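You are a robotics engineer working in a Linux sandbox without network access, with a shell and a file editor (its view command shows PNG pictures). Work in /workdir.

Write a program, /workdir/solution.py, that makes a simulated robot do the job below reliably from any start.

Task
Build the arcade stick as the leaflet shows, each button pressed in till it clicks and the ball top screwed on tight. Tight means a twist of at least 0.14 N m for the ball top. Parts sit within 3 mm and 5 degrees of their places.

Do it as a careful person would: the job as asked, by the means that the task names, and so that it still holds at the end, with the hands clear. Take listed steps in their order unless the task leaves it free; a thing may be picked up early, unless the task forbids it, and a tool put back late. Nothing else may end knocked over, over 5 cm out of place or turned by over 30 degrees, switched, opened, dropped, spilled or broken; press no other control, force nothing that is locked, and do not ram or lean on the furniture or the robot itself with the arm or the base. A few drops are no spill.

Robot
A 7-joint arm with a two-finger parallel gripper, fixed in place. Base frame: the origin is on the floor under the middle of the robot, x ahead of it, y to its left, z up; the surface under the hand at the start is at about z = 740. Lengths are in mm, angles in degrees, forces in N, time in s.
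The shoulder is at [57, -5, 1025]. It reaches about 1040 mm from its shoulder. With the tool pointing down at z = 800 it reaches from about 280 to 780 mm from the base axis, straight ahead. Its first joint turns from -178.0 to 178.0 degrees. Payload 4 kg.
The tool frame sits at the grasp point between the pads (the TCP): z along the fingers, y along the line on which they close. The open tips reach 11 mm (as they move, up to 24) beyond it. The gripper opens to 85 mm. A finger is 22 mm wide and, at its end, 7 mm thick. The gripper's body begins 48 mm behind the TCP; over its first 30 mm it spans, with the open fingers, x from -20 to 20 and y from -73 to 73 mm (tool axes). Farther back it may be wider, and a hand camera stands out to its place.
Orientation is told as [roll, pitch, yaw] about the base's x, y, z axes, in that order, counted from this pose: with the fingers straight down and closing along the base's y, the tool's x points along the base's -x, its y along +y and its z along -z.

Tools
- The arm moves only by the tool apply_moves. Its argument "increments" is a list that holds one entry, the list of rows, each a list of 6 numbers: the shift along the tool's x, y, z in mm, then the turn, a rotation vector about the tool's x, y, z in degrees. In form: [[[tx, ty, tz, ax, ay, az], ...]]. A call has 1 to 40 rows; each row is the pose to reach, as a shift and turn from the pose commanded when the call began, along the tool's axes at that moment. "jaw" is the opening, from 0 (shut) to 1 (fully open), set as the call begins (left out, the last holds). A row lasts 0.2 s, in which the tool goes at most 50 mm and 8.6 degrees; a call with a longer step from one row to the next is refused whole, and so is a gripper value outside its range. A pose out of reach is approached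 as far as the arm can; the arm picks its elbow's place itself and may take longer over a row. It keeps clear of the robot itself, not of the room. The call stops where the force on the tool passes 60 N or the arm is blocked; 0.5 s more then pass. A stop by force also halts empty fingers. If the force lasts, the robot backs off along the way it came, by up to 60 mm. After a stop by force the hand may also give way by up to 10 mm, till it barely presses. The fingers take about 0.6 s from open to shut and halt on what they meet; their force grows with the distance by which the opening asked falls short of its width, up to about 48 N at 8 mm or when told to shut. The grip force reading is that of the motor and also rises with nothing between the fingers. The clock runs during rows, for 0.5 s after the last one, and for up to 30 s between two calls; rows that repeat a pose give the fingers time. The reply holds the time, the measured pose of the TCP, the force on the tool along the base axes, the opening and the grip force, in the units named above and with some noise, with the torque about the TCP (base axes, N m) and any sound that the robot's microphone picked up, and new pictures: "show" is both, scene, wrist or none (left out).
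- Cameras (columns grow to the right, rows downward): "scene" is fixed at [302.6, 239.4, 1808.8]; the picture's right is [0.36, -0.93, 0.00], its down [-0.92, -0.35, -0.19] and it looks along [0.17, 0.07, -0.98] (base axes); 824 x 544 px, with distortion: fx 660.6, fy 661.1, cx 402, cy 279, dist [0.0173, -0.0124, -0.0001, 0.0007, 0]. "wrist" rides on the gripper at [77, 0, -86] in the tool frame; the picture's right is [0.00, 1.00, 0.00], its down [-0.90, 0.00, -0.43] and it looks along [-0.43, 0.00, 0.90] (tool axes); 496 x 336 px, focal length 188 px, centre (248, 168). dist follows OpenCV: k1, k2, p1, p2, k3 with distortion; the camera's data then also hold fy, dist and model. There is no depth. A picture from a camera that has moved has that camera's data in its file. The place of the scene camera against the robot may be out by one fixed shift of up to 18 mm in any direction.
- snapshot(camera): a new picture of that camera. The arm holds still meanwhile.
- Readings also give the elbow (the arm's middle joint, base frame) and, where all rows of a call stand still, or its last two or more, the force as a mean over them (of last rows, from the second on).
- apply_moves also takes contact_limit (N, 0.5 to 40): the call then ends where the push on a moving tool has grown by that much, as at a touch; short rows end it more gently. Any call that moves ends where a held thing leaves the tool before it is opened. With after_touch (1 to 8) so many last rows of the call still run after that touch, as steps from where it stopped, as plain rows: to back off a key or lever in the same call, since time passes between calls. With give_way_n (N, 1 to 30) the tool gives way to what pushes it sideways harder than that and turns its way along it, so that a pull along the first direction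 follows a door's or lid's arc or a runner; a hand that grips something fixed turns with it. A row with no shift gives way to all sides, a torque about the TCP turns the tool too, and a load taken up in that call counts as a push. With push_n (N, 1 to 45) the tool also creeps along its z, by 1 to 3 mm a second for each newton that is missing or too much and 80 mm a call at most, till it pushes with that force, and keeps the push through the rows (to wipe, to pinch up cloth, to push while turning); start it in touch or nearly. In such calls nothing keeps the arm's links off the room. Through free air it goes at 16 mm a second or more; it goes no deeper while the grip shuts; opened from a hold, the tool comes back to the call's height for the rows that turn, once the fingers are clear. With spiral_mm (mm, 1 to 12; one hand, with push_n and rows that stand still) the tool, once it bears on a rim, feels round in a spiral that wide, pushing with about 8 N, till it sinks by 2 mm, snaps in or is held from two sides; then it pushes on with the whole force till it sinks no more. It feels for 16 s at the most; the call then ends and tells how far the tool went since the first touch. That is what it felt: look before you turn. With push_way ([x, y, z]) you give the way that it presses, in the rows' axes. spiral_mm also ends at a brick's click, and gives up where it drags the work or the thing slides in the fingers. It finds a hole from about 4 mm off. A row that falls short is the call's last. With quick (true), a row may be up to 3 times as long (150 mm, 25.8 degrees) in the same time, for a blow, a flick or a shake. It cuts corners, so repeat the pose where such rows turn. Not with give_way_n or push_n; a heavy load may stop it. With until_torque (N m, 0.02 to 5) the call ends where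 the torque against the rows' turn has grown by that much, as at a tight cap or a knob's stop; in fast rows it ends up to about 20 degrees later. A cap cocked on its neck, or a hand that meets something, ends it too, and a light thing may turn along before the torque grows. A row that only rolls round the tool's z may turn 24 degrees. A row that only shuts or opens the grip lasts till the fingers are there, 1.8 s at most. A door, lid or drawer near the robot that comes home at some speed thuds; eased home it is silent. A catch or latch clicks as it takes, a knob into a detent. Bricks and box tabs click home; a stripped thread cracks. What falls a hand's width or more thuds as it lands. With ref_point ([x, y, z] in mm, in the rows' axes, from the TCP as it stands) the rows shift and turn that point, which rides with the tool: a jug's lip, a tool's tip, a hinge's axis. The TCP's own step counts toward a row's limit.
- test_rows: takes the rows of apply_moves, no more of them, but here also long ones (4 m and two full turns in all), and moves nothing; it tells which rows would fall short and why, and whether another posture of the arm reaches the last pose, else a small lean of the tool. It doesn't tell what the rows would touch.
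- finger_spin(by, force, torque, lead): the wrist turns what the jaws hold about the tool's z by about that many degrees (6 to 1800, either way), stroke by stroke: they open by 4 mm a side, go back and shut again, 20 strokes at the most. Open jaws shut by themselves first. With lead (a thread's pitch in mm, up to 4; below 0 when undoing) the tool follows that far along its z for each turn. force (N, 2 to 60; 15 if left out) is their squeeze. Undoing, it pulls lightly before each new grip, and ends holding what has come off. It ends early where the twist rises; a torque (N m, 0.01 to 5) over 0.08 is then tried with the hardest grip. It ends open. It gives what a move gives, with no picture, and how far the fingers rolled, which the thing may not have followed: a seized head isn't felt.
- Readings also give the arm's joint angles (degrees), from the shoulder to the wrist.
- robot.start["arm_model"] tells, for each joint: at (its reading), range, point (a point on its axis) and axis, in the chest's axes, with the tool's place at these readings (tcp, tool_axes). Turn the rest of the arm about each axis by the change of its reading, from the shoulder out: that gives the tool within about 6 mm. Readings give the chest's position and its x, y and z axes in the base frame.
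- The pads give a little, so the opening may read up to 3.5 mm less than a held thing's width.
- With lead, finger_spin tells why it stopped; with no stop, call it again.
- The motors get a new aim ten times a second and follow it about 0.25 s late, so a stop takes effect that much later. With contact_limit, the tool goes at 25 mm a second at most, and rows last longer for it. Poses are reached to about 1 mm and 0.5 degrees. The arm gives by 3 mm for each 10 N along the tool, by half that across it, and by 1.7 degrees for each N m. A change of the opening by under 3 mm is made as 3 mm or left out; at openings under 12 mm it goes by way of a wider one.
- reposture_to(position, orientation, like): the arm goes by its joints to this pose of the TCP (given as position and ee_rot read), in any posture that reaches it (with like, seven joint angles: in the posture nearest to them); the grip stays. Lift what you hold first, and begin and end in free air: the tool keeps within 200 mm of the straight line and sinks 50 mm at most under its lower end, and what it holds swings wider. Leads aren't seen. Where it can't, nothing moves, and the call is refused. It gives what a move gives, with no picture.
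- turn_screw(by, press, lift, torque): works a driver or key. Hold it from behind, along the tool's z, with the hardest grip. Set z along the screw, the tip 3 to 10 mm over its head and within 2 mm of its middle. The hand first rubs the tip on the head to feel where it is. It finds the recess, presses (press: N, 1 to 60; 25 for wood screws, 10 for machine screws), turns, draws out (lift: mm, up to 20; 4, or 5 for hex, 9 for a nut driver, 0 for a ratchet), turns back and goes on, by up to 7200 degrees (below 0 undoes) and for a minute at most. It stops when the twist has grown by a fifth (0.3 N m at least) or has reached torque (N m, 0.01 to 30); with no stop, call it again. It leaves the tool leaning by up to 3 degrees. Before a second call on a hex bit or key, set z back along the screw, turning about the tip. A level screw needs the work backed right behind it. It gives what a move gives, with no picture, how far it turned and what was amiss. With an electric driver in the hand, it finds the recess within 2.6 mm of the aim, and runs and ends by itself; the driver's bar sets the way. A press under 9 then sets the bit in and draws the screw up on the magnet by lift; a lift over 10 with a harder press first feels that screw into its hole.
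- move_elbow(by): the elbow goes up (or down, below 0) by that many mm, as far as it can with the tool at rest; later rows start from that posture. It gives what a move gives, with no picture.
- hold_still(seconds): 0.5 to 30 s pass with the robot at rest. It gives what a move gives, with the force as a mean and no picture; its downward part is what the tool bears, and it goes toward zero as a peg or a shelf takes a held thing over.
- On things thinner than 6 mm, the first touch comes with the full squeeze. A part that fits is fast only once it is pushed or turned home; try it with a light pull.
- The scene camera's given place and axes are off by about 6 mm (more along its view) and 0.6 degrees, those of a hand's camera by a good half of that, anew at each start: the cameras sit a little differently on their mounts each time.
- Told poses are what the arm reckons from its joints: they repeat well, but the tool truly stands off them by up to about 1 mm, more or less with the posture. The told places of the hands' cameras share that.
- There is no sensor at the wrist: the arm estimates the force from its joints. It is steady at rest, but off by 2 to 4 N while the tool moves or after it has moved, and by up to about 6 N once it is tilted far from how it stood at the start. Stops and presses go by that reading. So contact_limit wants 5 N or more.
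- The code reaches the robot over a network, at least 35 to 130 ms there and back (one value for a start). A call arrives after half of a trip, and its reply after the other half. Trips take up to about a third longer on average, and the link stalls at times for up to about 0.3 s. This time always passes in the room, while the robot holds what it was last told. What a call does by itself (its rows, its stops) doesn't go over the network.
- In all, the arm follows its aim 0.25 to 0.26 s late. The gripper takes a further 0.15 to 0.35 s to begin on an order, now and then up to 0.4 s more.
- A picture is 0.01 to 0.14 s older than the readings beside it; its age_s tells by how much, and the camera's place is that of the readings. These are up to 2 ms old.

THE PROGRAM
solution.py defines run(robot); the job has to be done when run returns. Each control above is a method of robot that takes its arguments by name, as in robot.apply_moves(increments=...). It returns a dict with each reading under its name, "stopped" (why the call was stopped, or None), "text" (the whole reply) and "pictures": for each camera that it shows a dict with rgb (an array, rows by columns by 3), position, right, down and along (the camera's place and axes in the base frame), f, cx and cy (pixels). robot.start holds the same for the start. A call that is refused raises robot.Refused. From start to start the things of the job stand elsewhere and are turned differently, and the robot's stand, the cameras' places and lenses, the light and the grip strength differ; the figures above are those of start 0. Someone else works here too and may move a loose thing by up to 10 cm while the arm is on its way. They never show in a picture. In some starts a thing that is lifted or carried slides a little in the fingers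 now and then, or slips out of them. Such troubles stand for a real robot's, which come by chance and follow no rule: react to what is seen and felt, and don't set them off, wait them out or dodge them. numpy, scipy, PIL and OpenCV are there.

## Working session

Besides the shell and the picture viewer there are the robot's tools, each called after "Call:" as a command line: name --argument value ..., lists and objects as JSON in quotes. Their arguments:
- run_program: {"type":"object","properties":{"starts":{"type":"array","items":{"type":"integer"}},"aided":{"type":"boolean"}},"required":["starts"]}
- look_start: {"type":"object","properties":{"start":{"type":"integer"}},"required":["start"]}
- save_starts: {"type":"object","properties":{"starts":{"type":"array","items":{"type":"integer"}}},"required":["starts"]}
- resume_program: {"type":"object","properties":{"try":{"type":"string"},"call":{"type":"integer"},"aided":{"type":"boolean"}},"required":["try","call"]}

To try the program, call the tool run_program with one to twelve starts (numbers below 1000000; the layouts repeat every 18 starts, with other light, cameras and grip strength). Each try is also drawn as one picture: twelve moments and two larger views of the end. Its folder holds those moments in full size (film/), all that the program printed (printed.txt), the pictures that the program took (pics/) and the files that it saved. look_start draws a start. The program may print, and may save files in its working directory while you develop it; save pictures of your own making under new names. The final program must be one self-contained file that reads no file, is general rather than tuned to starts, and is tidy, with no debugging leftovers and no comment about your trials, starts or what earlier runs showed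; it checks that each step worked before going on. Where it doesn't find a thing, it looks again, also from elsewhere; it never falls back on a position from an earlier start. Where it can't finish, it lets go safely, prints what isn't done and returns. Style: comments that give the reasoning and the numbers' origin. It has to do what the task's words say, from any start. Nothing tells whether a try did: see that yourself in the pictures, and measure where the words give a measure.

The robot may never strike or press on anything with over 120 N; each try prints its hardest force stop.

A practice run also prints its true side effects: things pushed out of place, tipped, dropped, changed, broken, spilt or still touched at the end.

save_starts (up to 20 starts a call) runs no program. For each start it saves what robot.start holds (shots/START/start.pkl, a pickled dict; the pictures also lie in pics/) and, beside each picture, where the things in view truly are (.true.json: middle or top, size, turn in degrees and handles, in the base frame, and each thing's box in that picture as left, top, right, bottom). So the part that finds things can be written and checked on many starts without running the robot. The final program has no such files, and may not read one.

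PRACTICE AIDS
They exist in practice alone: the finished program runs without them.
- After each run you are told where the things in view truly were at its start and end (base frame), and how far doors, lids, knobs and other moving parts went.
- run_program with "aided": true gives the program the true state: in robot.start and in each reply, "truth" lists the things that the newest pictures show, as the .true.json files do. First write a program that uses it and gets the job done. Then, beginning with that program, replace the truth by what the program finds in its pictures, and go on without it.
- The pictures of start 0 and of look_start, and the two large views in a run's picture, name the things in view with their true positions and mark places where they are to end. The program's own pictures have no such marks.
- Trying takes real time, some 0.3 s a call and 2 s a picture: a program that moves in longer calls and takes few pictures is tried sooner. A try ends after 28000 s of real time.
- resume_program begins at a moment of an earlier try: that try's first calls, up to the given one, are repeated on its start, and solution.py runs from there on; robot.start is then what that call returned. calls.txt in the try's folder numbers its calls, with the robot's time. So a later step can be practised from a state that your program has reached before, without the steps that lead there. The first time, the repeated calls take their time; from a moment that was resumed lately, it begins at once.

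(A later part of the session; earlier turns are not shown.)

```bash
cd /workdir; cat src/e_job.py; cat dev/tail.py
```

```text
# ---------------------------------------------------------------------------- the job

TWISTS = range(-135, 136, 15)
ATTEMPTS = 6
BALL_TORQUE = 0.2       # 0.14 N m are asked for; the rest allows for the noise of the reading


@dataclass
class Held:
    """A part in the fingers: its gripping place and its axis in the tool frame."""
    kind: str
    at: np.ndarray
    axis: np.ndarray

    def poses(self, target, up=None):
        """Hand poses that bring the part to the target with its axis, or the given way, up."""
        axes = swing(self.axis if up is None else up, UP)
        return [(target - spin(yaw) @ axes @ self.at, spin(yaw) @ axes) for yaw in range(0, 360, 15)]


class Job:
    def __init__(self, robot):
        self.robot = robot
        self.arm = Arm(robot)
        self.world = None
        self.held = None
        self.mount = np.zeros(6)
        self.tints = {}
        self.ball = None        # the ball's place and axis when it was last known

    # ---- planning and travelling

    def body(self, opening):
        """The points of the hand and of what it holds, in the tool frame."""
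        points = hand_points(opening)
        if self.held:
            rings = SHAPES[self.held.kind].rings
            rims = (rings[:, :1, None] * circle(12) + rings[:, 1:, None] * UP).reshape(-1, 3)
            points = np.r_[points, rims @ swing(UP, self.held.axis).T + self.held.at]
        return points

    def best(self, poses, points, ignoring=None, room=12):
        """The cost of the easiest of the poses that leaves the points room, and that pose."""
        least, choice = np.inf, None
        for cost, pose in sorted(((strain(pose), pose) for pose in poses), key=lambda pair: pair[0]):
            if cost < least:
                gap = self.world.clearance(points @ pose[1].T + pose[0], ignoring)
                cost += (max(room - gap, 0) / 4) ** 2 + 25 * max(3 - gap, 0) if gap > -1 else np.inf
                if cost < least:
                    least, choice = cost, pose
        return least, choice

    def travel(self, goal, opening=None, show=None):
        """Goes up, across and down to a pose, no higher than it has to."""
        points = self.body(max(self.arm.opening, opening or 0))
        ends = (self.arm.pose, goal)
        needed = min(15, *(self.world.clearance(points @ axes.T + at) - 1 for at, axes in ends))
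        for height in self.world.table + np.arange(30, 360, 10):
            up, over = ((np.r_[at[:2], max(at[2], height)], axes) for at, axes in ends)
            across = route(up, over, 35)
            if all(self.world.clearance(points @ axes.T + at) > max(needed, 6)
                   for at, axes in route(up, over, 12)):
                break
        # A repeated row at each corner keeps the arm from cutting it.
        poses = route(self.arm.pose, up, 25) + [up] if up[0][2] > self.arm.at[2] else []
        poses += across + [over] + (route(over, goal, 25) if over[0][2] > goal[0][2] else [])
        self.arm.follow(poses + [goal], opening, show)
        if norm(goal[0] - self.arm.at) > 15:
            raise Mishap('the arm fell short of a pose')

    def view(self):
        view = View(self.arm.reply['pictures']['wrist'], self.mount)
        return view.balance(self.tints['wrist']) if self.tints else view

    def vantage(self, target, distance, twists=TWISTS, lean=0):
        """A pose with the target that far beyond the TCP, leaning outward as much as need be."""
        points = hand_points(FULL_OPENING)
        outward = np.cross(spin(azimuth(target))[:, 0], UP)
        for extra, farther in sorted(product(range(0, 56, 8), range(0, 161, 20)), key=lambda e: e[0] + e[1] / 3):
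            turns = [turn(extra * outward) @ tool_axes(target, twist, lean) for twist in twists]
            cost, pose = self.best([(target - (distance + farther) * axes[:, 2], axes) for axes in turns],
                                   points, room=22)
            if cost < 4:
                return pose
        return None

    def look_at(self, target, distance, twists=TWISTS, lean=0):
        """A hand picture of a place; None if the arm can't get there."""
        pose = self.vantage(target, distance, twists, lean)
        if pose is None:
            return None
        self.travel(pose, FULL_OPENING, 'wrist')
        return self.view()

    # ---- finding the case and the leaflet

    def scene(self, picture=None):
        """A scene picture, shifted so that the case stands where the hand camera has it."""
        view = View(picture or self.robot.snapshot(camera='scene')['pictures']['scene'])
        if 'scene' not in self.tints:
            self.tints['scene'] = table_tint([view], self.world.case)
        case = find_case(view.balance(self.tints['scene']), self.world.case[2])
        if case is not None and apart(case[:3], self.world.case[:3]) < 40:
            view.origin = view.origin + self.world.case[:3] - case[:3]
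        return view

    def first_sight_of_case(self):
        pictures, angle = self.robot.start['pictures'], azimuth(self.arm.at)
        for offset in (0, 45, -45, 90, -90, None):
            for camera in ('wrist', 'scene'):
                case = find_case(View(pictures[camera]), TABLE_GUESS + CASE_HEIGHT)
                if case is not None:
                    return case
            if offset is not None:      # the arm may hide it from one camera and miss it with the other
                self.arm.reposture(SHOULDER + spin(angle + offset) @ (430, 0, 30))
                self.arm.stay(2, show='both')
                pictures = self.arm.reply['pictures']
        raise Unfinished('the case is nowhere to be seen')

    def calibrate(self):
        """Finds the case and the error of the hand camera's mount."""
        self.world = World(self.first_sight_of_case())
        self.arm.reposture(SHOULDER + spin(azimuth(self.world.case)) @ (430, 0, -25))
        for _ in range(3):
            views, cases = [], []
            # Twists tell the camera's sideways error from the case's place, leans its height.
            for twist, lean, spot in ((0, 25, (20, 0)), (-70, 0, (10, 0)), (0, -12, (45, 15)),
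                                      (70, 0, (45, 15)), (0, 0, (-10, 0))):
                target = place(self.world.case, (*spot, 0))
                view = self.look_at(target - 30 * tool_axes(target, twist)[:, 0], 85, [twist], lean)
                case = view and find_case(view, self.world.case[2])
                if case is not None:
                    views.append(view)
                    cases.append(case)
                    self.world.case = case
            if len(views) >= 4:
                mount, case, misfit = calibrate(views, cases)
                if misfit < 0.4:        # a good fit leaves some 0.15 pixels
                    self.mount, self.world = mount, World(case)
                    self.tints['wrist'] = table_tint(views, case)
                    return [view.balance(self.tints['wrist']) for view in views]
        raise Unfinished('the hand camera could not be calibrated on the case')

    def find_case_again(self):
        """Finds the case anew when it is not where it was."""
        for distance, twist in ((170, 0), (240, 60), (240, -60)):
            pose = self.vantage(self.world.case[:3], distance, [twist])
            if pose is not None:
                self.travel(pose, show='wrist')
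                case = find_case(self.view(), self.world.case[2])
                if case is None:
                    case = find_case(self.scene(), self.world.case[2])
                if case is not None:
                    self.world.case = case
                    return
        raise Mishap('the case is not to be seen')

    def read_leaflet(self):
        """Finds the leaflet, which the hand has to keep clear of, and reads the colours from it."""
        middle = self.world.case[:3]
        for side in (None, None, 0, -25, 25):
            if side is None:
                first = 'scene' not in self.tints
                view = self.scene(self.robot.start['pictures']['scene'] if first else None)
            else:
                view = self.look_at(SHOULDER + spin(side) @ (middle - SHOULDER), 260, [0], 30)
            leaflet, fit = find_leaflet(view, self.world.case) if view else (None, 0)
            if fit < 0.7:
                continue
            self.world.leaflet = leaflet
            view = self.look_at(on_sheet(leaflet, (30, 45)), 170, [-15, 0, 15], 32)
            leaflet, fit = find_leaflet(view, self.world.case, leaflet) if view else (None, 0)
            if fit > 0.7:
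                self.world.leaflet = leaflet
                colours = read_colours(view, leaflet)
                if colours:
                    return colours
        raise Unfinished('the leaflet could not be read')

    # ---- finding a part

    def search(self):
        """Looks over the table bit by bit: with the scene camera, then from the hand."""
        self.world.note(self.scene())
        yield
        angles = azimuth(self.world.case) + np.array([-54, -36, -18, 0, 18, 36, 54])
        stations = [SHOULDER * (1, 1, 0) + spin(angle) @ (reach, 0, self.world.table)
                    for angle in angles for reach in (400, 580, 760)]
        while stations:
            stations.sort(key=lambda station: apart(station, self.arm.at))
            view = self.look_at(stations.pop(0), 170, [-30, 0, 30])
            if view:
                self.world.note(view, self.arm.opening)
                if len(stations) % 7 == 6:      # the arm now hides another part of the table
                    self.world.note(self.scene())
                yield

    def seen_near(self, view, part, within):
        """The nearest sighting in a hand picture that may be this part, or None."""
        seen = [other for other in self.world.note(view, self.arm.opening)
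                if other.look == part.look and apart(other.at, part.at) < within]
        return min(seen, key=lambda other: apart(other.at, part.at), default=None)

    def examine(self, rough):
        """Looks at a sighting from close by, from more sides if its shape is in doubt."""
        part, twists = None, TWISTS
        for views in range(1, 4):
            view = self.look_at((part or rough).at, 70, twists)
            if view is None:
                break
            twist = posture(self.arm.pose)[3]
            twists = [other for other in twists if abs(other - twist) > 55]
            seen = self.seen_near(view, part or rough, 12 if part else 35)
            if seen is None:
                if part is None and rough.look != 'sleeve' or views > 1:
                    break               # only the black sleeve can merge with what is behind it
                continue
            seen.outlines = (part.outlines if part else []) + seen.outlines
            part = seen
            misfit, lead = fit_part(part)
            if misfit < 0.5 and lead > 0.2 and (part.axis[2] > 0.9 or views > 1):
                break
        spot = (part or rough).at
        self.world.parts = [old for old in self.world.parts if old is not rough and apart(old.at, spot) > 15]
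        if part is None or misfit > 1.3:
            return None
        self.world.parts.append(part)
        return part

    def locate(self, kind):
        """A part of this kind, freshly measured."""
        search, tried = self.search(), []
        while True:
            hopefuls = [part for part in self.world.parts
                        if part.look == LOOKS[kind] and part.kind in (kind, None)
                        and sum(apart(part.at, spot) < 15 for spot in tried) < 2]
            if not hopefuls:
                if next(search, 'over') == 'over':
                    raise Mishap(f'no {kind} part is to be seen')
                continue
            rough = min(hopefuls, key=lambda part: (part.kind is None, apart(part.at, self.world.case[:3])))
            tried.append(rough.at)
            part = self.examine(rough)
            if part and part.kind == kind:
                return part

    def ball_axis(self, ball):
        """Which way the ball's top points: away from its hole, or up if no side shows one."""
        if self.ball is not None and apart(ball.at, self.ball[0]) < 14:
            # Since it was last known it can only have rolled, by as much as it has moved.
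            axis = turn(np.degrees(np.cross(UP, ball.at - self.ball[0]) / 17.5)) @ self.ball[1]
            return UP if angle_between(axis, UP) < 22 else axis
        found = []
        for twist in (-135, -45, 45, 135):
            view = self.look_at(ball.at + 30 * tool_axes(ball.at, twist)[:, 0], 45,
                                [twist, twist * 5 / 6, twist * 2 / 3])
            if view:
                way, clarity = find_thread(view, ball.at)
                if clarity > 0.3:
                    found.append(way * clarity * (way @ unit(view.origin - ball.at)) ** 2)
        return -unit(np.sum(found, 0)) if found else UP

    # ---- gripping and setting down

    def grip_for(self, part, axes):
        """How the part would sit in a hand turned this way, with the tips clear of the ground."""
        shape, slant, steep = part.shape, abs(axes[2, 0]), -axes[2, 2]
        on_peg = part.kind == 'washer' and 15 < part.floor - self.world.table < 30
        room = part.at[2] - part.floor + 9 * on_peg - 2.5
        # A low part is taken by the lower corner of a leaning finger.
        aside = np.clip(HALF_FINGER - (room - 3 * steep) / slant, 0, 6) if slant > 0.1 else 0
        bite = np.clip((room - (HALF_FINGER - aside) * slant) / steep, 0.7, shape.bite)
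        at = np.array([-np.sign(axes[2, 0]) * aside, 0, fingertip(shape.width) - bite])
        return Held(part.kind, at, part.axis @ axes)

    def plan_grip(self, part, turns, then):
        """The hand's axes that are best for gripping the part and for what is then done with it."""
        wide, narrow = (hand_points(part.shape.width + extra) for extra in (14, 6))
        least, choice = np.inf, None
        for axes in sorted(turns, key=lambda axes: axes[2, 2]):
            held = self.grip_for(part, axes)
            cost = (angle_between(axes[:, 2], -UP) / 25) ** 2
            pose = (part.at - axes @ held.at, axes)
            if cost < least and strain((pose[0] + 45 * UP, axes)) < np.inf:
                cost += self.best([pose], wide, part)[0]
                if cost < least:
                    cost += self.best(then(held, axes), narrow, part)[0]
                    if cost < least:
                        least, choice = cost, axes
        return choice

    def grip(self, part, axes):
        """Takes the part, after one more look in case it has been moved."""
        held, width = self.grip_for(part, axes), part.shape.width
        self.travel((part.at - axes @ held.at + 45 * UP, axes), 70, 'wrist')
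        seen = self.seen_near(self.view(), part, 12)
        if seen is None and part.kind != 'sleeve':
            self.world.parts = [other for other in self.world.parts if other is not part]
< truncated lines 299-340 >
...= at, axis
        self.let_go()

    def set_aside(self, part, raising):
        """Moves a part to a clear spot, with its axis raised by this angle if that can be done."""
        hinge = unit(np.cross(part.axis, UP))
        spots = self.world.clear_spots(part)[:200:40]
        # To raise it the fingers have to close along the hinge of that turn.
        along = [spin(heading(hinge) + side) @ POINTING_DOWN @ turn((0, lean, 0))
                 for side in (-90, 90) for lean in range(-55, 56, 5)]
        anyhow = [tool_axes(part.at, twist, lean) for twist in TWISTS for lean in range(-30, 51, 10)]
        round_or_standing = part.kind == 'ball' or part.axis[2] > 0.9
        choices = [(raising, along)] * (raising > 0) + [(0, anyhow if round_or_standing else along)]
        for (angle, turns), spot in product(choices, spots):
            up = turn(-angle * hinge) @ UP
            target = spot + part.shape.rest(turn(angle * hinge) @ part.axis) * UP
            axes = self.plan_grip(part, turns, lambda held, axes: held.poses(target, up @ axes))
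            if axes is not None:
                self.grip(part, axes)
                return self.put_down(spot, up @ axes)
        raise Mishap(f'the {part.kind} part lies where it can not be gripped')

    def fetch(self, kind, spot, height):
        """Grips a part so that it can be put in upright at this spot and height on the case."""
        for _ in range(7):
            part = self.locate(kind)
            if kind == 'ball':
                if apart(part.at, SHOULDER) > 680:      # too far out to be seen from all sides
                    self.ball = None
                    self.set_aside(part, 0)
                    continue
                part.axis = self.ball_axis(part)
                self.ball = part.at, part.axis
            tilt = angle_between(part.axis, UP)
            if tilt > 20:
                # A button rests on its side; the ball also at tilts of about 54 and 104 degrees.
                rests = (0, 54, 104) if kind == 'ball' else (0, 84)
                self.set_aside(part, tilt - max(rest for rest in rests if rest < tilt - 18))
                continue
            # The wrist has to spin the ball about its thread, so that is gripped straight.
            leans = [0] if kind == 'ball' else range(-20, 21, 5)
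            target = place(self.world.case, spot + height * UP)
            axes = self.plan_grip(part, [tool_axes(part.at, t, lean) for t, lean in product(TWISTS, leans)],
                                  lambda held, _: held.poses(target))
            if axes is not None:
                return self.grip(part, axes)
            self.set_aside(part, 0)
        raise Mishap(f'the {kind} part could not be made ready')

    # ---- putting in

    def line_up(self, spot, entry, seat):
        """Carries the held part over a spot on the case, which is measured on the way.

        Entry and seat are the heights of its gripping place over the panel as it enters and as
        it is let go. Returns the hand's axes.
        """
        points = hand_points(self.arm.opening + 6)
        for _ in range(3):
            _, pose = self.best(self.held.poses(place(self.world.case, spot + seat * UP)), points)
            if pose is None:
                raise Mishap('the place on the case is out of reach')
            # Short of the spot by this much, the part does not hide it from the camera.
            at = pose[0] + (entry - seat + 14) * UP - 25 * unit(pose[1][:, 0] * (1, 1, 0))
            while self.world.clearance(self.body(self.arm.opening) @ pose[1].T + at) < 6:
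                at = at + 5 * UP
            self.travel((at, pose[1]), show='wrist')
            view = self.view()
            case = track_case(view, self.world.case, self.world.empty, spot, True)
            if case is not None:
                self.world.case = case
                return pose[1]
            self.find_case_again()
        raise Mishap('the place on the case could not be measured')

    def put_in(self, spot, mouth, depth, enough):
        """Lowers the held part by a depth past the mouth of its place, or by enough at least."""
        entry = mouth + SHAPES[self.held.kind].rest(UP)
        for _ in range(3):
            axes = self.line_up(spot, entry, entry - depth)
            start = place(self.world.case, spot + entry * UP) - axes @ self.held.at
            self.travel((start + 8 * UP, axes))
            self.arm.settle((start + 4 * UP, axes))
            self.arm.feel((start - depth * UP, axes), 8)
            if start[2] - self.arm.at[2] < enough:
                self.arm.push(9, spiral_mm=3)
            if start[2] - self.arm.at[2] >= enough:
                return
            self.arm.go((np.r_[self.arm.at[:2], start[2] + 18], self.arm.axes), 10)
        raise Mishap(f'the {self.held.kind} part does not go in')

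    def tip_drop(self):
        """How far the lowest corner of the fingers lies under the held part's gripping place."""
        beyond = fingertip(self.arm.opening) - self.held.at[2]
        return max(-np.dot((side - self.held.at[0], 0, beyond), self.held.axis) for side in (-HALF_FINGER, HALF_FINGER))

    def shows_button(self, view, hole, kind):
        """Whether a picture shows this colour right over the hole and not round it."""
        flange = SHAPES[kind].width / 2
        rings = place(self.world.case, HOLES[hole] + 3 * UP + np.array([0.7 * flange, flange + 4])[:, None, None] * circle(24))
        inside, outside = (view.sample(likeness(view, kind), rings) > 0).mean(1)
        return inside > 0.8 and outside < 0.3

    def press(self, hole):
        """Presses a button that sits in its hole till it clicks."""
        top = place(self.world.case, HOLES[hole] + SEATED_TOP * UP)
        twist = posture(self.arm.pose)[3]
        poses = [(top + HALF_FINGER * abs(axes[2, 0]) * UP - axes @ (-np.sign(axes[2, 0]) * 6, 0, fingertip(0)), axes)
                 for axes in [tool_axes(top, twist)]]
        finger = Held('none', fingertip(0) * UP, -UP)
        for lean in range(0, 31, 5):
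            axes = [tool_axes(top, t, lean) for t in (twist, 0)]
            # A leaning finger presses with its lower edge, so that edge goes over the middle.
            edge = np.array([-min(lean, 9), 0, fingertip(0)])
            poses = [(top - a @ edge, a) for a in axes]
            poses = [pose for pose in poses if strain((pose[0] + 25 * UP, pose[1])) < np.inf
                     and self.world.clearance(hand_points(0) @ pose[1].T + pose[0] + 10 * UP) > 5]
            if poses:
                break
        else:
            raise Mishap('the button is out of reach')
        at, axes = poses[0]
        self.travel((at + 24 * UP, axes))
        self.arm.stay(3, opening=0)
        self.arm.settle((at + 20 * UP, axes))
        if not self.arm.feel((at - 4 * UP, axes)):
            raise Mishap('there is no button in the hole')
        if self.arm.at[2] > at[2] + 15:
            raise Mishap('the button stands on the panel')
        for force in (25, 35, 45):
            if not self.arm.clicked:
                self.arm.push(force)
        if not self.arm.clicked:        # the last few newtons, short of the arm's own stop at 60
            self.arm.stay(1)
            self.arm.go((self.arm.at - 4 * UP, self.arm.axes), 1, contact_limit=10)
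        self.arm.rise(55)               # the arm gives under the press, by up to half of this
        if not self.arm.clicked:
            raise Mishap('the button did not click')

    def mount_button(self, hole, kind, again):
        sits = False
        if again:
            view = self.look_at(place(self.world.case, HOLES[hole]), 80)
            sits = view and self.shows_button(view, hole, kind)
        if not sits:
            self.fetch(kind, HOLES[hole], 13)
            self.arm.clicked = False
            # The tips stop short of the buttons next to it; it drops the rest of the way.
            depth = max(SHAPES[kind].rest(UP) - self.tip_drop() - 8, 4.5)
            self.put_in(HOLES[hole], 0, depth, 3)
            self.let_go(6)
        spot = place(self.world.case, HOLES[hole])
        self.world.parts = [part for part in self.world.parts if apart(part.at, spot) > 15]
        self.press(hole)
        self.world.filled[hole] = kind

    def mount_ring(self, kind, again):
        """Threads the sleeve or the washer onto the shaft."""
        rest = SHAPES[kind].rest(UP)
        self.fetch(kind, SHAFT, rest + 8)
        depth = STUD_TOP - max(self.tip_drop() + 2.5 - rest, 1.5)
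        self.put_in(SHAFT, STUD_TOP, depth, depth - 6)
        self.let_go()
        self.arm.rise(20)
        self.world.wanted.discard(kind)

    def mount_ball(self, again):
        self.fetch('ball', SHAFT, BALL_SEAT + 5)
        self.put_in(SHAFT, STUD_TOP, 6, 1.5)
        self.held, self.arm.grip = None, None
        for _ in range(6):
            self.arm.take(self.robot.finger_spin(by=1800, force=20, torque=BALL_TORQUE, lead=1.0))
            if 'torque' in str(self.arm.reply['stopped']):
                break
        self.arm.rise(45)

    # ---- the whole

    def recover(self):
        """After a mishap: hand empty and off everything."""
        lost = self.held if self.arm.grip is None else None
        if lost:
            at = self.arm.at + self.arm.axes @ lost.at
            self.held, self.ball = None, None
            self.world.dropped.add(LOOKS[lost.kind])
            at[2] = self.world.table + 15
            self.world.parts.append(Part(LOOKS[lost.kind], at, self.world.table, [(at + 2000 * UP, None)], lost.kind))
        self.arm.rise(40)
        if self.held:
            here = Part(LOOKS[self.held.kind], self.arm.at, self.world.table, [])
            self.put_down(self.world.clear_spots(here)[0], self.held.axis)

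    def attempt(self, name, step, *arguments):
        for number in range(ATTEMPTS):
            try:
                if number:
                    self.recover()
                return step(*arguments, again=number > 0)
            except (Mishap, self.robot.Refused) as trouble:
                print(f'{name}: {trouble}')
        raise Unfinished(f'{name} failed {ATTEMPTS} times')

    def build(self):
        views = self.calibrate()
        colours = self.read_leaflet()
        self.world.note(self.scene(self.robot.start['pictures']['scene']))
        for view in views:
            self.world.note(view, FULL_OPENING)
        self.world.note(self.scene())
        for hole, kind in enumerate(['white'] * 3 + colours):
            self.attempt(f'button {hole + 1} ({kind})', self.mount_button, hole, kind)
        for kind in ('sleeve', 'washer'):
            self.attempt(kind, self.mount_ring, kind)
        self.attempt('ball', self.mount_ball)
        self.arm.rise(40)


def run(robot):
    job = Job(robot)
    try:
        job.build()
        print('The arcade stick is built.')
    except (Unfinished, Mishap, robot.Refused) as trouble:
        print(f'Not finished: {trouble}')


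# ======== development logging only
import pickle, inspect, time, traceback, copy, zlib
np.set_printoptions(precision=1, suppress=True, linewidth=250)
LOG, TXT, JOB = [], [], []
def note(*a): TXT.append(' '.join(str(x) for x in a))
class Proxy:
    def __init__(s, r): s.r, s.start, s.Refused, s.n, s.truth = r, r.start, r.Refused, 0, r.start.get('truth'); s.keep('start', {}, r.start)
    def keep(s, name, kw, rep):
        tag = '/'.join(f.function for f in inspect.stack(0)[::-1] if f.function not in ('run','_run','keep','call','build','attempt','follow','<module>','wrapped','__init__') and 'solution' in f.filename or False)
        j = JOB[0] if JOB else None
        d = {k: v for k, v in rep.items() if k not in ('pictures', 'text')}
        d.update(n=s.n, tag=tag, name=name, kw={k: v for k, v in kw.items() if k != 'increments'})
        if rep.get('pictures'):
            d['pictures'] = {c: {**p, 'rgb': cv2.imencode('.png', p['rgb'])[1]} for c, p in rep['pictures'].items()}
            if j: d['state'] = copy.deepcopy(dict(mount=j.mount, tints=j.tints, held=j.held and (j.held.kind, j.held.at, j.held.axis), case=j.world and j.world.case, leaflet=j.world and j.world.leaflet, filled=j.world and j.world.filled))
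        if rep.get('truth'): s.truth = rep['truth']
        LOG.append(d)
        if name not in ('start', 'snapshot'):
            ex = {k: v for k, v in rep.items() if k in ('heard', 'fingers rolled', 'the tool went since the first touch') or 'reach' in k}
            note(' ', s.n, rep['time_s'], '/'.join(tag.split('/')[-4:]), rep['position'], 'F', rep['wrist_force'], 'w', rep['gripper_width'], 'q', [round(q) for q in rep['joint angles']][2:], (rep['stopped'] or '')[:70], ex or '')
    def __getattr__(s, name):
        def call(**kw):
            rep = getattr(s.r, name)(**kw); s.n += 1; s.keep(name, kw, rep); return rep
        return call
def near(job, at):
    T = [t for t in job.robot.truth or [] if 'case' not in t['name'] and 'block' not in t['name']]
    if not T: return ''
    t = min(T, key=lambda t: apart(np.array(t['centre']), at))
    return f"TRUE {t['name']} d={np.array(t['centre']) - at} tilt {t['tilt']} yaw {t['yaw']}"
def watch(owner, name, say):
    f = getattr(owner, name) if owner else globals()[name]
    def wrapped(*a, **k):
        r = f(*a, **k); note(name.upper(), say(r, *a)); return r
    setattr(owner, name, wrapped) if owner else globals().__setitem__(name, wrapped)
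watch(None, 'fit_part', lambda r, p: f'{p.kind} {p.at} {p.axis} views {len(p.outlines)} misfit {r[0]:.2f} lead {r[1]:.2f} {near(JOB[0], p.at)}')
watch(None, 'refit_place', lambda r, p: f'{p.kind} {p.at} {near(JOB[0], p.at)}')
watch(None, 'calibrate', lambda r, *a: f'{r[0].round(2).tolist()} {r[1]} {r[2]:.2f} {len(a[0])}')
watch(None, 'track_case', lambda r, v, c, *a: f'{r} {None if r is None else r - c} ' + str([(t["centre"], t["yaw"]) for t in JOB[0].robot.truth or [] if 'case' in t['name']]))
watch(None, 'find_leaflet', lambda r, *a: f'{r[0]} {r[1]:.2f}')
watch(None, 'read_colours', lambda r, *a: r)
watch(None, 'find_thread', lambda r, *a: f'az {heading(r[0]):.0f} el {np.degrees(np.arcsin(r[0][2])):.0f} {r[1]:.2f}')
watch(Job, 'ball_axis', lambda r, j, b: f'az {heading(r):.0f} tilt {angle_between(r, UP):.0f} {near(j, b.at)}')
watch(Job, 'line_up', lambda r, j, *a: f'{j.held} {posture((j.arm.at, r))[3:]} HELD {j.arm.at + j.arm.axes @ j.held.at} {near(j, j.arm.at + j.arm.axes @ j.held.at)}')
watch(Job, 'grip', lambda r, j, p, ax: f'{p.kind} r {apart(p.at, SHOULDER):.0f} {posture((p.at, ax))[3:]}')
_init = Job.__init__
def _i(s, r): JOB.append(s); s.world = s.held = None; _init(s, r)
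Job.__init__ = _i
_print = print
def print(*a): note('>>>', *a); _print(LOG[-1]['n'], *a)
_run = run
def run(robot):
    try: _run(Proxy(robot))
    except Exception: print(traceback.format_exc()[-900:])
    finally:
        pickle.dump(LOG, open('log.pkl', 'wb')); open('log.txt', 'w').write('\n'.join(TXT))
```

```bash
cd /workdir; sed -n 292,345p src/e_job.py; grep -nE 'FIND_THREAD|BALL_AXIS|FIT_PART ball|GRIP ball|>>>' runs/011_start0/log.txt | cut -c1-220 | head -70; ls runs/011_start0
```

```text
    def grip(self, part, axes):
        """Takes the part, after one more look in case it has been moved."""
        held, width = self.grip_for(part, axes), part.shape.width
        self.travel((part.at - axes @ held.at + 45 * UP, axes), 70, 'wrist')
        seen = self.seen_near(self.view(), part, 12)
        if seen is None and part.kind != 'sleeve':
            self.world.parts = [other for other in self.world.parts if other is not part]
            raise Mishap(f'the {part.kind} part is no longer where it was')
        if seen is not None:
            seen.at, seen.kind, seen.axis = part.at, part.kind, part.axis
            refit_place(seen)
            if apart(seen.at, part.at) > 5:
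                raise Mishap(f'the {part.kind} part has moved')
            part.at = seen.at
        goal = part.at - axes @ held.at
        self.arm.settle((goal + 35 * UP, axes), opening=width + 14)
        self.arm.feel((goal, axes), 9)
        if self.arm.at[2] > goal[2] + 2.5:
            raise Mishap(f'the fingers met something on the way down to the {part.kind} part')
        self.arm.settle((np.r_[goal[:2], self.arm.at[2]], axes))
        self.arm.stay(5, opening=0)
        self.world.parts = [other for other in self.world.parts if apart(other.at, part.at) > 15]
        if not -4 < self.arm.opening - width < 2.5:
            self.arm.open(width + 14)
            self.world.parts.append(Part(part.look, part.at, part.floor, part.outlines))
            raise Mishap(f'the fingers missed the {part.kind} part')
        # The fingers centre it between them; along them it stays where it stood.
        self.held = Held(part.kind, (part.at - self.arm.at) @ self.arm.axes * (1, 0, 1), part.axis @ self.arm.axes)
        self.arm.grip = self.arm.opening
        self.arm.rise(20)

    def let_go(self, by=10):
        self.held = None
        self.arm.open(self.arm.opening + by)
        self.arm.rise(30)

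    def put_down(self, spot, up):
        """Sets the held part down on the table with this way of the tool frame up."""
        held, shape = self.held, SHAPES[self.held.kind]
        target = spot + shape.rest(swing(up, UP) @ held.axis) * UP
        _, pose = self.best(held.poses(target, up), hand_points(shape.width + 10))
        if pose is None:
            raise Mishap('there is no way to set the part down')
        self.travel((pose[0] + 25 * UP, pose[1]))
        self.arm.feel((pose[0] - 8 * UP, pose[1]), 5)
        at, axis = self.arm.at + self.arm.axes @ held.at, self.arm.axes @ held.axis
        self.world.parts.append(Part(LOOKS[held.kind], at, self.world.table, [(at + 200 * UP, None)], held.kind))
        if held.kind == 'ball' and self.ball is not None:
            self.ball = at, axis
        self.let_go()

    def set_aside(self, part, raising):
        """Moves a part to a clear spot, with its axis raised by this angle if that can be done."""
        hinge = unit(np.cross(part.axis, UP))
287:FIT_PART ball [266.8 697.2 754.1] [0. 0. 1.] views 1 misfit 0.20 lead 0.09 TRUE ball top d=[ 0.2 -0.2  2.9] tilt 0 yaw -1.0
289:FIT_PART ball [266.6 697.3 754.1] [0. 0. 1.] views 2 misfit 0.25 lead 0.13 TRUE ball top d=[ 0.4 -0.3  2.9] tilt 0 yaw -1.0
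291:FIT_PART ball [266.6 697.3 754.1] [0. 0. 1.] views 3 misfit 0.23 lead 0.17 TRUE ball top d=[ 0.4 -0.3  2.9] tilt 0 yaw -1.0
402:FIT_PART ball [266.8 697.4 754.1] [0. 0. 1.] views 1 misfit 0.18 lead 0.09 TRUE ball top d=[ 0.2 -0.4  2.9] tilt 0 yaw -1.0
404:FIT_PART ball [266.7 697.1 754.1] [0. 0. 1.] views 2 misfit 0.24 lead 0.16 TRUE ball top d=[ 0.3 -0.1  2.9] tilt 0 yaw -1.0
406:FIT_PART ball [266.6 697.3 754.1] [0. 0. 1.] views 3 misfit 0.28 lead 0.14 TRUE ball top d=[ 0.4 -0.3  2.9] tilt 0 yaw -1.0
415:GRIP ball r 727 [-0.  0. 10.]
421:FIT_PART ball [149.6 489.9 754.1] [0. 0. 1.] views 1 misfit 0.17 lead 0.28 TRUE ball top d=[0.4 0.1 2.9] tilt 0 yaw 15.0
423:FIND_THREAD az -41 el 49 0.17
425:FIND_THREAD az 57 el 75 0.20
427:FIND_THREAD az 152 el -4 0.15
429:FIND_THREAD az -81 el 41 0.13
430:BALL_AXIS az 0 tilt 0 TRUE ball top d=[0.4 0.1 2.9] tilt 0 yaw 15.0
440:GRIP ball r 498 [ -0.  -0. -10.]
446:FIT_PART ball [150.6 489.6 754.1] [0. 0. 1.] views 1 misfit 0.19 lead 0.26 TRUE ball top d=[0.4 0.4 2.9] tilt 0 yaw 10.0
447:BALL_AXIS az 0 tilt 0 TRUE ball top d=[0.4 0.4 2.9] tilt 0 yaw 10.0
457:GRIP ball r 498 [ -0.  -0. -10.]
463:FIT_PART ball [139.8 500.6 754.1] [0. 0. 1.] views 1 misfit 0.21 lead 0.23 TRUE ball top d=[0.2 0.4 2.9] tilt 0 yaw 6.0
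464:BALL_AXIS az 0 tilt 0 TRUE ball top d=[0.2 0.4 2.9] tilt 0 yaw 6.0
474:GRIP ball r 507 [  0.   0. -10.]
480:FIT_PART ball [139.  500.  754.1] [0. 0. 1.] views 1 misfit 0.18 lead 0.27 TRUE ball top d=[-0.  -0.   2.9] tilt 0 yaw -1.0
481:BALL_AXIS az 0 tilt 0 TRUE ball top d=[-0.  -0.   2.9] tilt 0 yaw -1.0
491:GRIP ball r 507 [ -0.  -0. -10.]
497:FIT_PART ball [139.7 489.8 754.1] [0. 0. 1.] views 1 misfit 0.21 lead 0.25 TRUE ball top d=[0.3 0.2 2.9] tilt 0 yaw -6.0
498:BALL_AXIS az 0 tilt 0 TRUE ball top d=[0.3 0.2 2.9] tilt 0 yaw -6.0
508:GRIP ball r 496 [ -0.  -0. -10.]
514:FIT_PART ball [139.  490.4 754.1] [0. 0. 1.] views 1 misfit 0.19 lead 0.24 TRUE ball top d=[ 1.  -0.4  2.9] tilt 0 yaw -13.0
515:BALL_AXIS az 0 tilt 0 TRUE ball top d=[ 1.  -0.4  2.9] tilt 0 yaw -13.0
524:GRIP ball r 496 [  0.   0. -10.]
529:>>> ball: the ball part could not be made ready
532:FIT_PART ball [149.7 520.8 754.1] [0. 0. 1.] views 1 misfit 0.19 lead 0.25 TRUE ball top d=[0.3 0.2 2.9] tilt 0 yaw -19.0
533:BALL_AXIS az 0 tilt 0 TRUE ball top d=[0.3 0.2 2.9] tilt 0 yaw -19.0
543:GRIP ball r 528 [ -0.  -0. -10.]
549:FIT_PART ball [149.3 490.1 754.1] [0. 0. 1.] views 1 misfit 0.20 lead 0.24 TRUE ball top d=[ 0.7 -0.1  2.9] tilt 0 yaw -24.0
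550:BALL_AXIS az 0 tilt 0 TRUE ball top d=[ 0.7 -0.1  2.9] tilt 0 yaw -24.0
559:GRIP ball r 498 [  0.   0. -10.]
565:FIT_PART ball [150.  490.1 754.1] [0. 0. 1.] views 1 misfit 0.18 lead 0.26 TRUE ball top d=[-0.  -0.1  2.9] tilt 0 yaw -29.0
566:BALL_AXIS az 0 tilt 0 TRUE ball top d=[-0.  -0.1  2.9] tilt 0 yaw -29.0
576:GRIP ball r 498 [  0.   0. -10.]
582:FIT_PART ball [149.1 489.7 754.1] [0. 0. 1.] views 1 misfit 0.18 lead 0.26 TRUE ball top d=[0.9 0.3 2.9] tilt 0 yaw -33.0
583:BALL_AXIS az 0 tilt 0 TRUE ball top d=[0.9 0.3 2.9] tilt 0 yaw -33.0
592:GRIP ball r 498 [  0.   0. -10.]
598:FIT_PART ball [149.9 490.1 754.1] [0. 0. 1.] views 1 misfit 0.18 lead 0.26 TRUE ball top d=[ 0.1 -0.1  2.9] tilt 0 yaw -37.0
599:BALL_AXIS az 0 tilt 0 TRUE ball top d=[ 0.1 -0.1  2.9] tilt 0 yaw -37.0
607:GRIP ball r 498 [  0.   0. -10.]
613:FIT_PART ball [150.  489.5 754.1] [0. 0. 1.] views 1 misfit 0.18 lead 0.26 TRUE ball top d=[0.  0.5 2.9] tilt 0 yaw -42.0
614:BALL_AXIS az 0 tilt 0 TRUE ball top d=[0.  0.5 2.9] tilt 0 yaw -42.0
622:GRIP ball r 498 [ -0.  -0. -10.]
628:FIT_PART ball [149.4 490.1 754.1] [0. 0. 1.] views 1 misfit 0.19 lead 0.25 TRUE ball top d=[ 0.6 -0.1  2.9] tilt 0 yaw -47.0
629:BALL_AXIS az 0 tilt 0 TRUE ball top d=[ 0.6 -0.1  2.9] tilt 0 yaw -47.0
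639:GRIP ball r 498 [ -0.  -0. -10.]
644:>>> ball: the ball part could not be made ready
647:FIT_PART ball [150.  490.2 754.1] [0. 0. 1.] views 1 misfit 0.19 lead 0.25 TRUE ball top d=[-0.  -0.2  2.9] tilt 0 yaw -51.0
648:BALL_AXIS az 0 tilt 0 TRUE ball top d=[-0.  -0.2  2.9] tilt 0 yaw -51.0
658:GRIP ball r 498 [ -0.  -0. -10.]
664:FIT_PART ball [150.2 490.3 754.1] [0. 0. 1.] views 1 misfit 0.19 lead 0.25 TRUE ball top d=[-0.2 -0.3  2.9] tilt 0 yaw -56.0
665:BALL_AXIS az 0 tilt 0 TRUE ball top d=[-0.2 -0.3  2.9] tilt 0 yaw -56.0
675:GRIP ball r 498 [  0.   0. -10.]
681:FIT_PART ball [149.5 490.7 754.1] [0. 0. 1.] views 1 misfit 0.18 lead 0.25 TRUE ball top d=[0.5 0.3 2.9] tilt 0 yaw -60.0
682:BALL_AXIS az 0 tilt 0 TRUE ball top d=[0.5 0.3 2.9] tilt 0 yaw -60.0
691:GRIP ball r 499 [  0.   0. -10.]
697:FIT_PART ball [149.9 489.1 754.1] [0. 0. 1.] views 1 misfit 0.19 lead 0.26 TRUE ball top d=[ 0.1 -0.1  2.9] tilt 0 yaw -65.0
698:BALL_AXIS az 0 tilt 0 TRUE ball top d=[ 0.1 -0.1  2.9] tilt 0 yaw -65.0
708:GRIP ball r 497 [  0.   0. -10.]
714:FIT_PART ball [149.7 490.1 754.1] [0. 0. 1.] views 1 misfit 0.19 lead 0.24 TRUE ball top d=[0.3 0.9 2.9] tilt 0 yaw -69.0
715:BALL_AXIS az 0 tilt 0 TRUE ball top d=[0.3 0.9 2.9] tilt 0 yaw -69.0
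724:GRIP ball r 498 [ -0.  -0. -10.]
730:FIT_PART ball [150.2 489.1 754.1] [0. 0. 1.] views 1 misfit 0.18 lead 0.26 TRUE ball top d=[ 0.8 -0.1  2.9] tilt 0 yaw -74.0
731:BALL_AXIS az 0 tilt 0 TRUE ball top d=[ 0.8 -0.1  2.9] tilt 0 yaw -74.0
740:GRIP ball r 497 [  0.   0. -10.]
calls.txt
film
film.png
log.pkl
log.txt
pics
printed.txt
solution.py
```

```bash
cd /workdir; head -c 1500 runs/011_start0/calls.txt; echo; sed -n 1,75p runs/011_start0/log.txt | cut -c1-250; grep -c spiral runs/011_start0/calls.txt
```

```text
1 8.1 s reposture_to
2 9.9 s apply_moves
3 12.8 s apply_moves
4 15.4 s apply_moves
5 18.2 s apply_moves
6 20.9 s apply_moves
7 25.3 s apply_moves
8 26.0 s snapshot
9 29.5 s apply_moves
10 32.4 s apply_moves
11 36.6 s apply_moves
12 40.3 s apply_moves
13 41.6 s apply_moves
14 44.6 s apply_moves
15 45.4 s apply_moves
16 46.2 s apply_moves
17 48.2 s apply_moves
18 48.9 s apply_moves
19 52.6 s apply_moves
20 53.8 s apply_moves
21 54.6 s apply_moves
22 55.4 s apply_moves
23 56.8 s apply_moves
24 58.6 s apply_moves
25 59.5 s apply_moves
26 60.7 s apply_moves
27 62.3 s apply_moves
28 63.1 s apply_moves
29 63.9 s apply_moves
30 66.2 s apply_moves
31 67.6 s apply_moves
32 69.0 s apply_moves
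33 70.2 s apply_moves
34 73.0 s apply_moves
35 75.1 s apply_moves
36 76.5 s apply_moves
37 77.3 s apply_moves
38 80.3 s apply_moves
39 81.0 s apply_moves
40 81.8 s apply_moves
41 83.8 s apply_moves
42 84.7 s apply_moves
43 88.4 s apply_moves
44 89.6 s apply_moves
45 90.4 s apply_moves
46 91.2 s apply_moves
47 92.4 s apply_moves
48 94.2 s apply_moves
49 95.1 s apply_moves
50 96.3 s apply_moves
51 97.9 s apply_moves
52 98.8 s apply_moves
53 101.3 s apply_moves
54 102.7 s apply_moves
55 104.0 s apply_moves
56 105.4 s apply_moves
57 106.6 s apply_moves
58 110.7 s apply_moves
59 113.5 s apply_moves
60 117.5 s apply_moves
61 118.9 s apply_moves
62 119.7 s apply_moves
63 122.7 s apply_moves
64 123.4 s apply_moves
65 125.6 s apply_moves
66 126.4 s apply_moves
67 131.2 s apply_moves
68 132.4 s apply_moves
6
  1 8.1 calibrate/reposture [356.7, 311.4, 1000.6] F [-0.6, -0.5, -0.4] w 85.0 q [-4, 92, 2, 69, -1]  
  2 9.9 calibrate/look_at/travel [364.8, 297.2, 959.2] F [0.4, 1.6, 0.3] w 85.0 q [-4, 123, 1, 25, 0]  
  3 12.8 calibrate/look_at/travel [408.8, 391.9, 876.3] F [0.2, 0.0, -0.3] w 85.0 q [12, 85, -9, 58, -63]  
  4 15.4 calibrate/look_at/travel [463.4, 358.7, 875.2] F [-1.0, -0.3, -0.2] w 85.0 q [-4, 64, 3, 79, -2]  
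  5 18.2 calibrate/look_at/travel [485.9, 339.9, 877.3] F [-1.5, 0.9, -1.0] w 85.0 q [-22, 79, 17, 62, 58]  
  6 20.9 calibrate/look_at/travel [404.7, 375.1, 876.9] F [0.2, 0.0, -0.9] w 85.0 q [-5, 88, 4, 55, -3]  
CALIBRATE [-2.63, 0.06, -2.71, 0.13, 0.24, 0.34] [430.6 388.8 789.6 -44.8] 0.19 5
FIND_LEAFLET [595.5 611.5 737.6  43.5] 0.94
  7 25.3 read_leaflet/look_at/travel [569.5, 538.0, 921.2] F [-0.4, 2.1, -0.5] w 85.0 q [-4, 71, 5, 32, -4]  
FIND_LEAFLET [595.7 614.1 737.6  43.8] 0.95
READ_COLOURS ['red', 'yellow', 'green', 'blue', 'green', 'blue', 'red', 'yellow']
  9 29.5 locate/examine/look_at/travel [237.2, 373.7, 825.1] F [0.2, 0.5, -1.3] w 85.0 q [-9, 110, 8, 38, -7]  
FIT_PART white [222.7 377.5 751.2] [-0.4  0.9  0.1] views 1 misfit 0.59 lead 0.01 TRUE white button d=[ 4.3 -4.5  0.8] tilt 0 yaw -79.0
  10 32.4 locate/examine/look_at/travel [222.7, 377.9, 821.5] F [0.1, 1.2, 0.5] w 85.0 q [6, 111, -6, 37, -54]  
FIT_PART white [225.6 371.9 756.7] [0. 0. 1.] views 2 misfit 0.63 lead 0.19 TRUE white button d=[ 1.4  1.1 -4.7] tilt 0 yaw -79.0
  11 36.6 locate/examine/look_at/travel [226.1, 371.2, 826.6] F [-0.4, 0.0, -0.1] w 85.0 q [-26, 111, 23, 40, 39]  
FIT_PART white [226.1 372.2 756.7] [0. 0. 1.] views 3 misfit 0.60 lead 0.27 TRUE white button d=[ 0.9  0.8 -4.7] tilt 0 yaw -79.0
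  12 40.3 mount_button/fetch/grip/travel [226.3, 374.2, 821.5] F [-0.9, 0.3, -1.3] w 70.0 q [-10, 106, 8, 45, -7]  
REFIT_PLACE white [226.2 371.8 756.7] TRUE white button d=[ 0.8  1.2 -4.7] tilt 0 yaw -79.0
  13 41.6 fetch/grip/settle/go [227.1, 373.2, 811.8] F [-1.8, 1.2, -0.6] w 41.3 q [-9, 107, 8, 43, -8]  
  14 44.6 fetch/grip/feel/go [226.6, 373.5, 776.4] F [-0.9, 0.3, -0.4] w 41.3 q [-9, 108, 9, 38, -8]  
  15 45.4 fetch/grip/settle/go [227.7, 373.6, 776.8] F [-0.5, 0.7, -0.5] w 41.3 q [-9, 108, 9, 38, -8]  
  16 46.2 fetch/grip/settle/go [226.9, 373.2, 776.4] F [0.1, 0.2, -1.1] w 41.3 q [-9, 108, 8, 38, -8]  
  17 48.2 mount_button/fetch/grip/stay [226.9, 373.3, 776.6] F [0.1, 0.3, -0.6] w 27.3 q [-9, 108, 8, 38, -8]  
  18 48.9 fetch/grip/rise/go [226.5, 373.5, 797.1] F [-1.5, 0.0, -0.9] w 27.3 q [-10, 107, 8, 41, -7]  
GRIP white r 407 [ 0.  0. -5.]
  19 52.6 mount_button/put_in/line_up/travel [482.1, 406.3, 841.5] F [-1.3, 0.3, -1.4] w 27.3 q [-4, 64, 3, 69, -2]  
TRACK_CASE [430.9 388.3 789.6 -44.7] [ 0.3 -0.5  0.   0. ] [([431.0, 389.0, 784.0], -45.0)]
LINE_UP Held(kind='white', at=array([ 0. ,  0. , 19.9]), axis=array([-0.1, -0. , -1. ])) [ 0.  -0.6 -4.9] HELD [480.8 405.2 821.6] TRUE white button d=[ 0.2  0.8 -4.6] tilt 1 yaw -100.0
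  20 53.8 mount_button/put_in/travel [500.9, 422.7, 836.5] F [-1.0, 1.0, -0.4] w 27.3 q [-4, 57, 3, 73, -1]  
  21 54.6 mount_button/put_in/settle/go [500.9, 422.4, 832.2] F [-1.6, 0.4, -0.2] w 27.3 q [-4, 57, 3, 72, -2]  
  22 55.4 mount_button/put_in/settle/go [500.5, 423.8, 833.7] F [-2.1, 1.3, 0.4] w 27.3 q [-4, 57, 3, 72, -1]  
  23 56.8 mount_button/put_in/feel/go [501.1, 423.1, 822.9] F [-1.6, 0.9, 0.4] w 27.3 q [-4, 57, 3, 71, -1]  
  24 58.6 mount_button/let_go/open/stay [501.0, 423.1, 822.9] F [-1.6, 0.9, 0.4] w 33.6 q [-4, 57, 3, 71, -1]  
  25 59.5 mount_button/let_go/rise/go [500.9, 422.6, 852.8] F [-0.6, 0.1, -0.5] w 33.6 q [-4, 56, 3, 75, -1]  
  26 60.7 mount_button/press/travel [499.2, 422.0, 846.1] F [-1.0, 1.0, -1.9] w 33.6 q [-4, 65, 4, 64, -2]  
  27 62.3 mount_button/press/stay [499.4, 421.7, 845.9] F [-1.0, 1.2, -1.2] w 0.0 q [-4, 65, 4, 64, -2]  
  28 63.1 mount_button/press/settle/go [499.5, 421.8, 841.2] F [1.2, 0.2, -1.0] w 0.0 q [-4, 65, 4, 64, -2]  
  29 63.9 mount_button/press/settle/go [499.3, 421.8, 842.2] F [1.0, 0.6, -0.2] w 0.0 q [-4, 65, 4, 64, -2]  
  30 66.2 mount_button/press/feel/go [499.0, 421.9, 823.9] F [-0.2, 1.2, 0.7] w 0.0 q [-4, 66, 4, 62, -2] stopped in row 9: the force on the tool changed by as much as was aske 
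  31 67.6 mount_button/press/push/stay [499.4, 422.4, 823.5] F [-7.4, -5.7, 24.9] w 0.0 q [-4, 66, 4, 62, -2]  
  32 69.0 mount_button/press/push/stay [499.1, 422.0, 822.3] F [-11.3, -9.6, 34.1] w 0.0 q [-4, 66, 4, 61, -2]  {'heard': 'snap'}
  33 70.2 mount_button/press/rise/go [499.4, 422.6, 854.4] F [-0.9, 0.1, -1.3] w 0.0 q [-4, 64, 4, 66, -2]  
  34 73.0 locate/examine/look_at/travel [352.0, 660.0, 826.8] F [0.4, 0.6, -1.6] w 84.7 q [-8, 42, 8, 67, -3]  
FIT_PART white [358.  665.9 756.7] [0. 0. 1.] views 1 misfit 0.27 lead 0.23 TRUE white button d=[ 0.   0.1 -4.7] tilt 0 yaw -122.0
  35 75.1 mount_button/fetch/grip/travel [358.4, 664.6, 821.2] F [-0.9, 0.8, -0.3] w 70.0 q [-7, 31, 8, 76, -2]  
REFIT_PLACE white [358.  665.6 756.7] TRUE white button d=[ 0.   0.4 -4.7] tilt 0 yaw -122.0
  36 76.5 fetch/grip/settle/go [357.3, 664.3, 811.9] F [-0.4, 0.7, -0.2] w 40.9 q [-8, 31, 7, 75, -2]  
  37 77.3 fetch/grip/settle/go [356.6, 663.2, 811.2] F [-0.9, 0.5, -1.3] w 40.9 q [-8, 33, 7, 74, -2]  
  38 80.3 fetch/grip/feel/go [357.3, 664.5, 775.6] F [-0.6, 2.6, -0.4] w 40.9 q [-7, 34, 8, 70, -2]  
  39 81.0 fetch/grip/settle/go [357.4, 663.4, 776.2] F [0.1, 0.8, 0.2] w 40.9 q [-8, 34, 8, 71, -2]  
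  40 81.8 fetch/grip/settle/go [357.2, 664.6, 776.4] F [0.1, 0.0, 0.7] w 40.9 q [-7, 33, 7, 71, -3]  
  41 83.8 mount_button/fetch/grip/stay [357.3, 664.5, 776.4] F [-0.6, 0.0, 0.5] w 26.9 q [-8, 34, 7, 70, -2]  
  42 84.7 fetch/grip/rise/go [357.0, 663.9, 795.9] F [0.0, -0.2, -1.8] w 26.9 q [-8, 33, 7, 72, -2]  
GRIP white r 729 [ 0. -0.  5.]
  43 88.4 mount_button/put_in/line_up/travel [500.4, 399.5, 842.7] F [-0.3, 0.7, -1.0] w 26.9 q [9, 75, -3, 56, -50]  
TRACK_CASE [430.6 388.2 789.6 -44.7] [-0.3 -0.1  0.   0. ] [([431.0, 389.0, 784.0], -45.0)]
LINE_UP Held(kind='white', at=array([-0.5,  0. , 19.7]), axis=array([ 0.1, -0. , -1. ])) [-51.    3.8   3.6] HELD [501.7 399.4 823. ] TRUE white button d=[-0.7  0.6 -5. ] tilt 0 yaw 164.0
  44 89.6 mount_button/put_in/travel [525.1, 394.6, 836.5] F [0.3, 0.8, -0.2] w 26.9 q [9, 71, -4, 56, -48]  
  45 90.4 mount_button/put_in/settle/go [523.9, 395.8, 832.4] F [0.4, 1.3, 0.7] w 26.9 q [9, 72, -4, 56, -48]  
  46 91.2 mount_button/put_in/settle/go [525.5, 394.7, 832.3] F [0.6, 1.5, -0.5] w 26.9 q [9, 71, -4, 56, -48]  
  47 92.4 mount_button/put_in/feel/go [525.0, 394.9, 823.6] F [0.9, 1.4, 0.5] w 26.9 q [9, 72, -4, 55, -48]  
  48 94.2 mount_button/let_go/open/stay [524.5, 394.9, 823.4] F [-1.1, 0.4, 0.6] w 33.2 q [9, 72, -4, 55, -48]  
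  49 95.1 mount_button/let_go/rise/go [524.5, 394.9, 854.0] F [-0.3, 0.7, -1.1] w 33.2 q [9, 70, -4, 59, -48]  
  50 96.3 mount_button/press/travel [525.9, 395.2, 845.3] F [-0.4, 0.8, -0.8] w 33.2 q [7, 64, -6, 65, -45]  
  51 97.9 mount_button/press/stay [525.9, 395.3, 845.4] F [-0.5, 0.8, -0.8] w 0.0 q [7, 64, -6, 65, -45]  
  52 98.8 mount_button/press/settle/go [526.1, 395.4, 841.8] F [-0.1, 1.1, -1.1] w 0.0 q [7, 64, -6, 65, -45]  
  53 101.3 mount_button/press/feel/go [526.2, 395.2, 823.9] F [-1.0, 0.8, 0.8] w 0.0 q [7, 66, -6, 62, -45] stopped in row 9: the force on the tool changed by as much as was aske 
  54 102.7 mount_button/press/push/stay [526.2, 395.1, 823.5] F [-7.4, -4.9, 23.9] w 0.0 q [7, 66, -6, 62, -45]  
  55 104.0 mount_button/press/push/stay [526.2, 395.3, 823.0] F [-10.6, -7.6, 34.1] w 0.0 q [7, 66, -6, 61, -45]  
  56 105.4 mount_button/press/push/stay [525.9, 395.0, 822.2] F [-14.8, -11.1, 44.9] w 0.0 q [7, 66, -6, 61, -45]  {'heard': 'snap'}
  57 106.6 mount_button/press/rise/go [526.6, 394.5, 846.8] F [-1.8, 0.8, -0.4] w 0.0 q [7, 65, -6, 65, -45]  
  58 110.7 locate/examine/look_at/travel [76.3, 520.3, 826.7] F [-0.2, 1.2, -1.1] w 84.7 q [-18, 88, 15, 52, -12]  
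FIT_PART white [ 63.9 519.8 756.7] [0. 0. 1.] views 1 misfit 0.35 lead 0.20 TRUE white button d=[ 0.1  0.2 -4.7] tilt 0 yaw -131.0
  59 113.5 locate/examine/look_at/travel [64.6, 519.9, 826.4] F [1.2, 0.4, 0.6] w 84.7 q [-2, 89, 2, 50, -61]  
0
```

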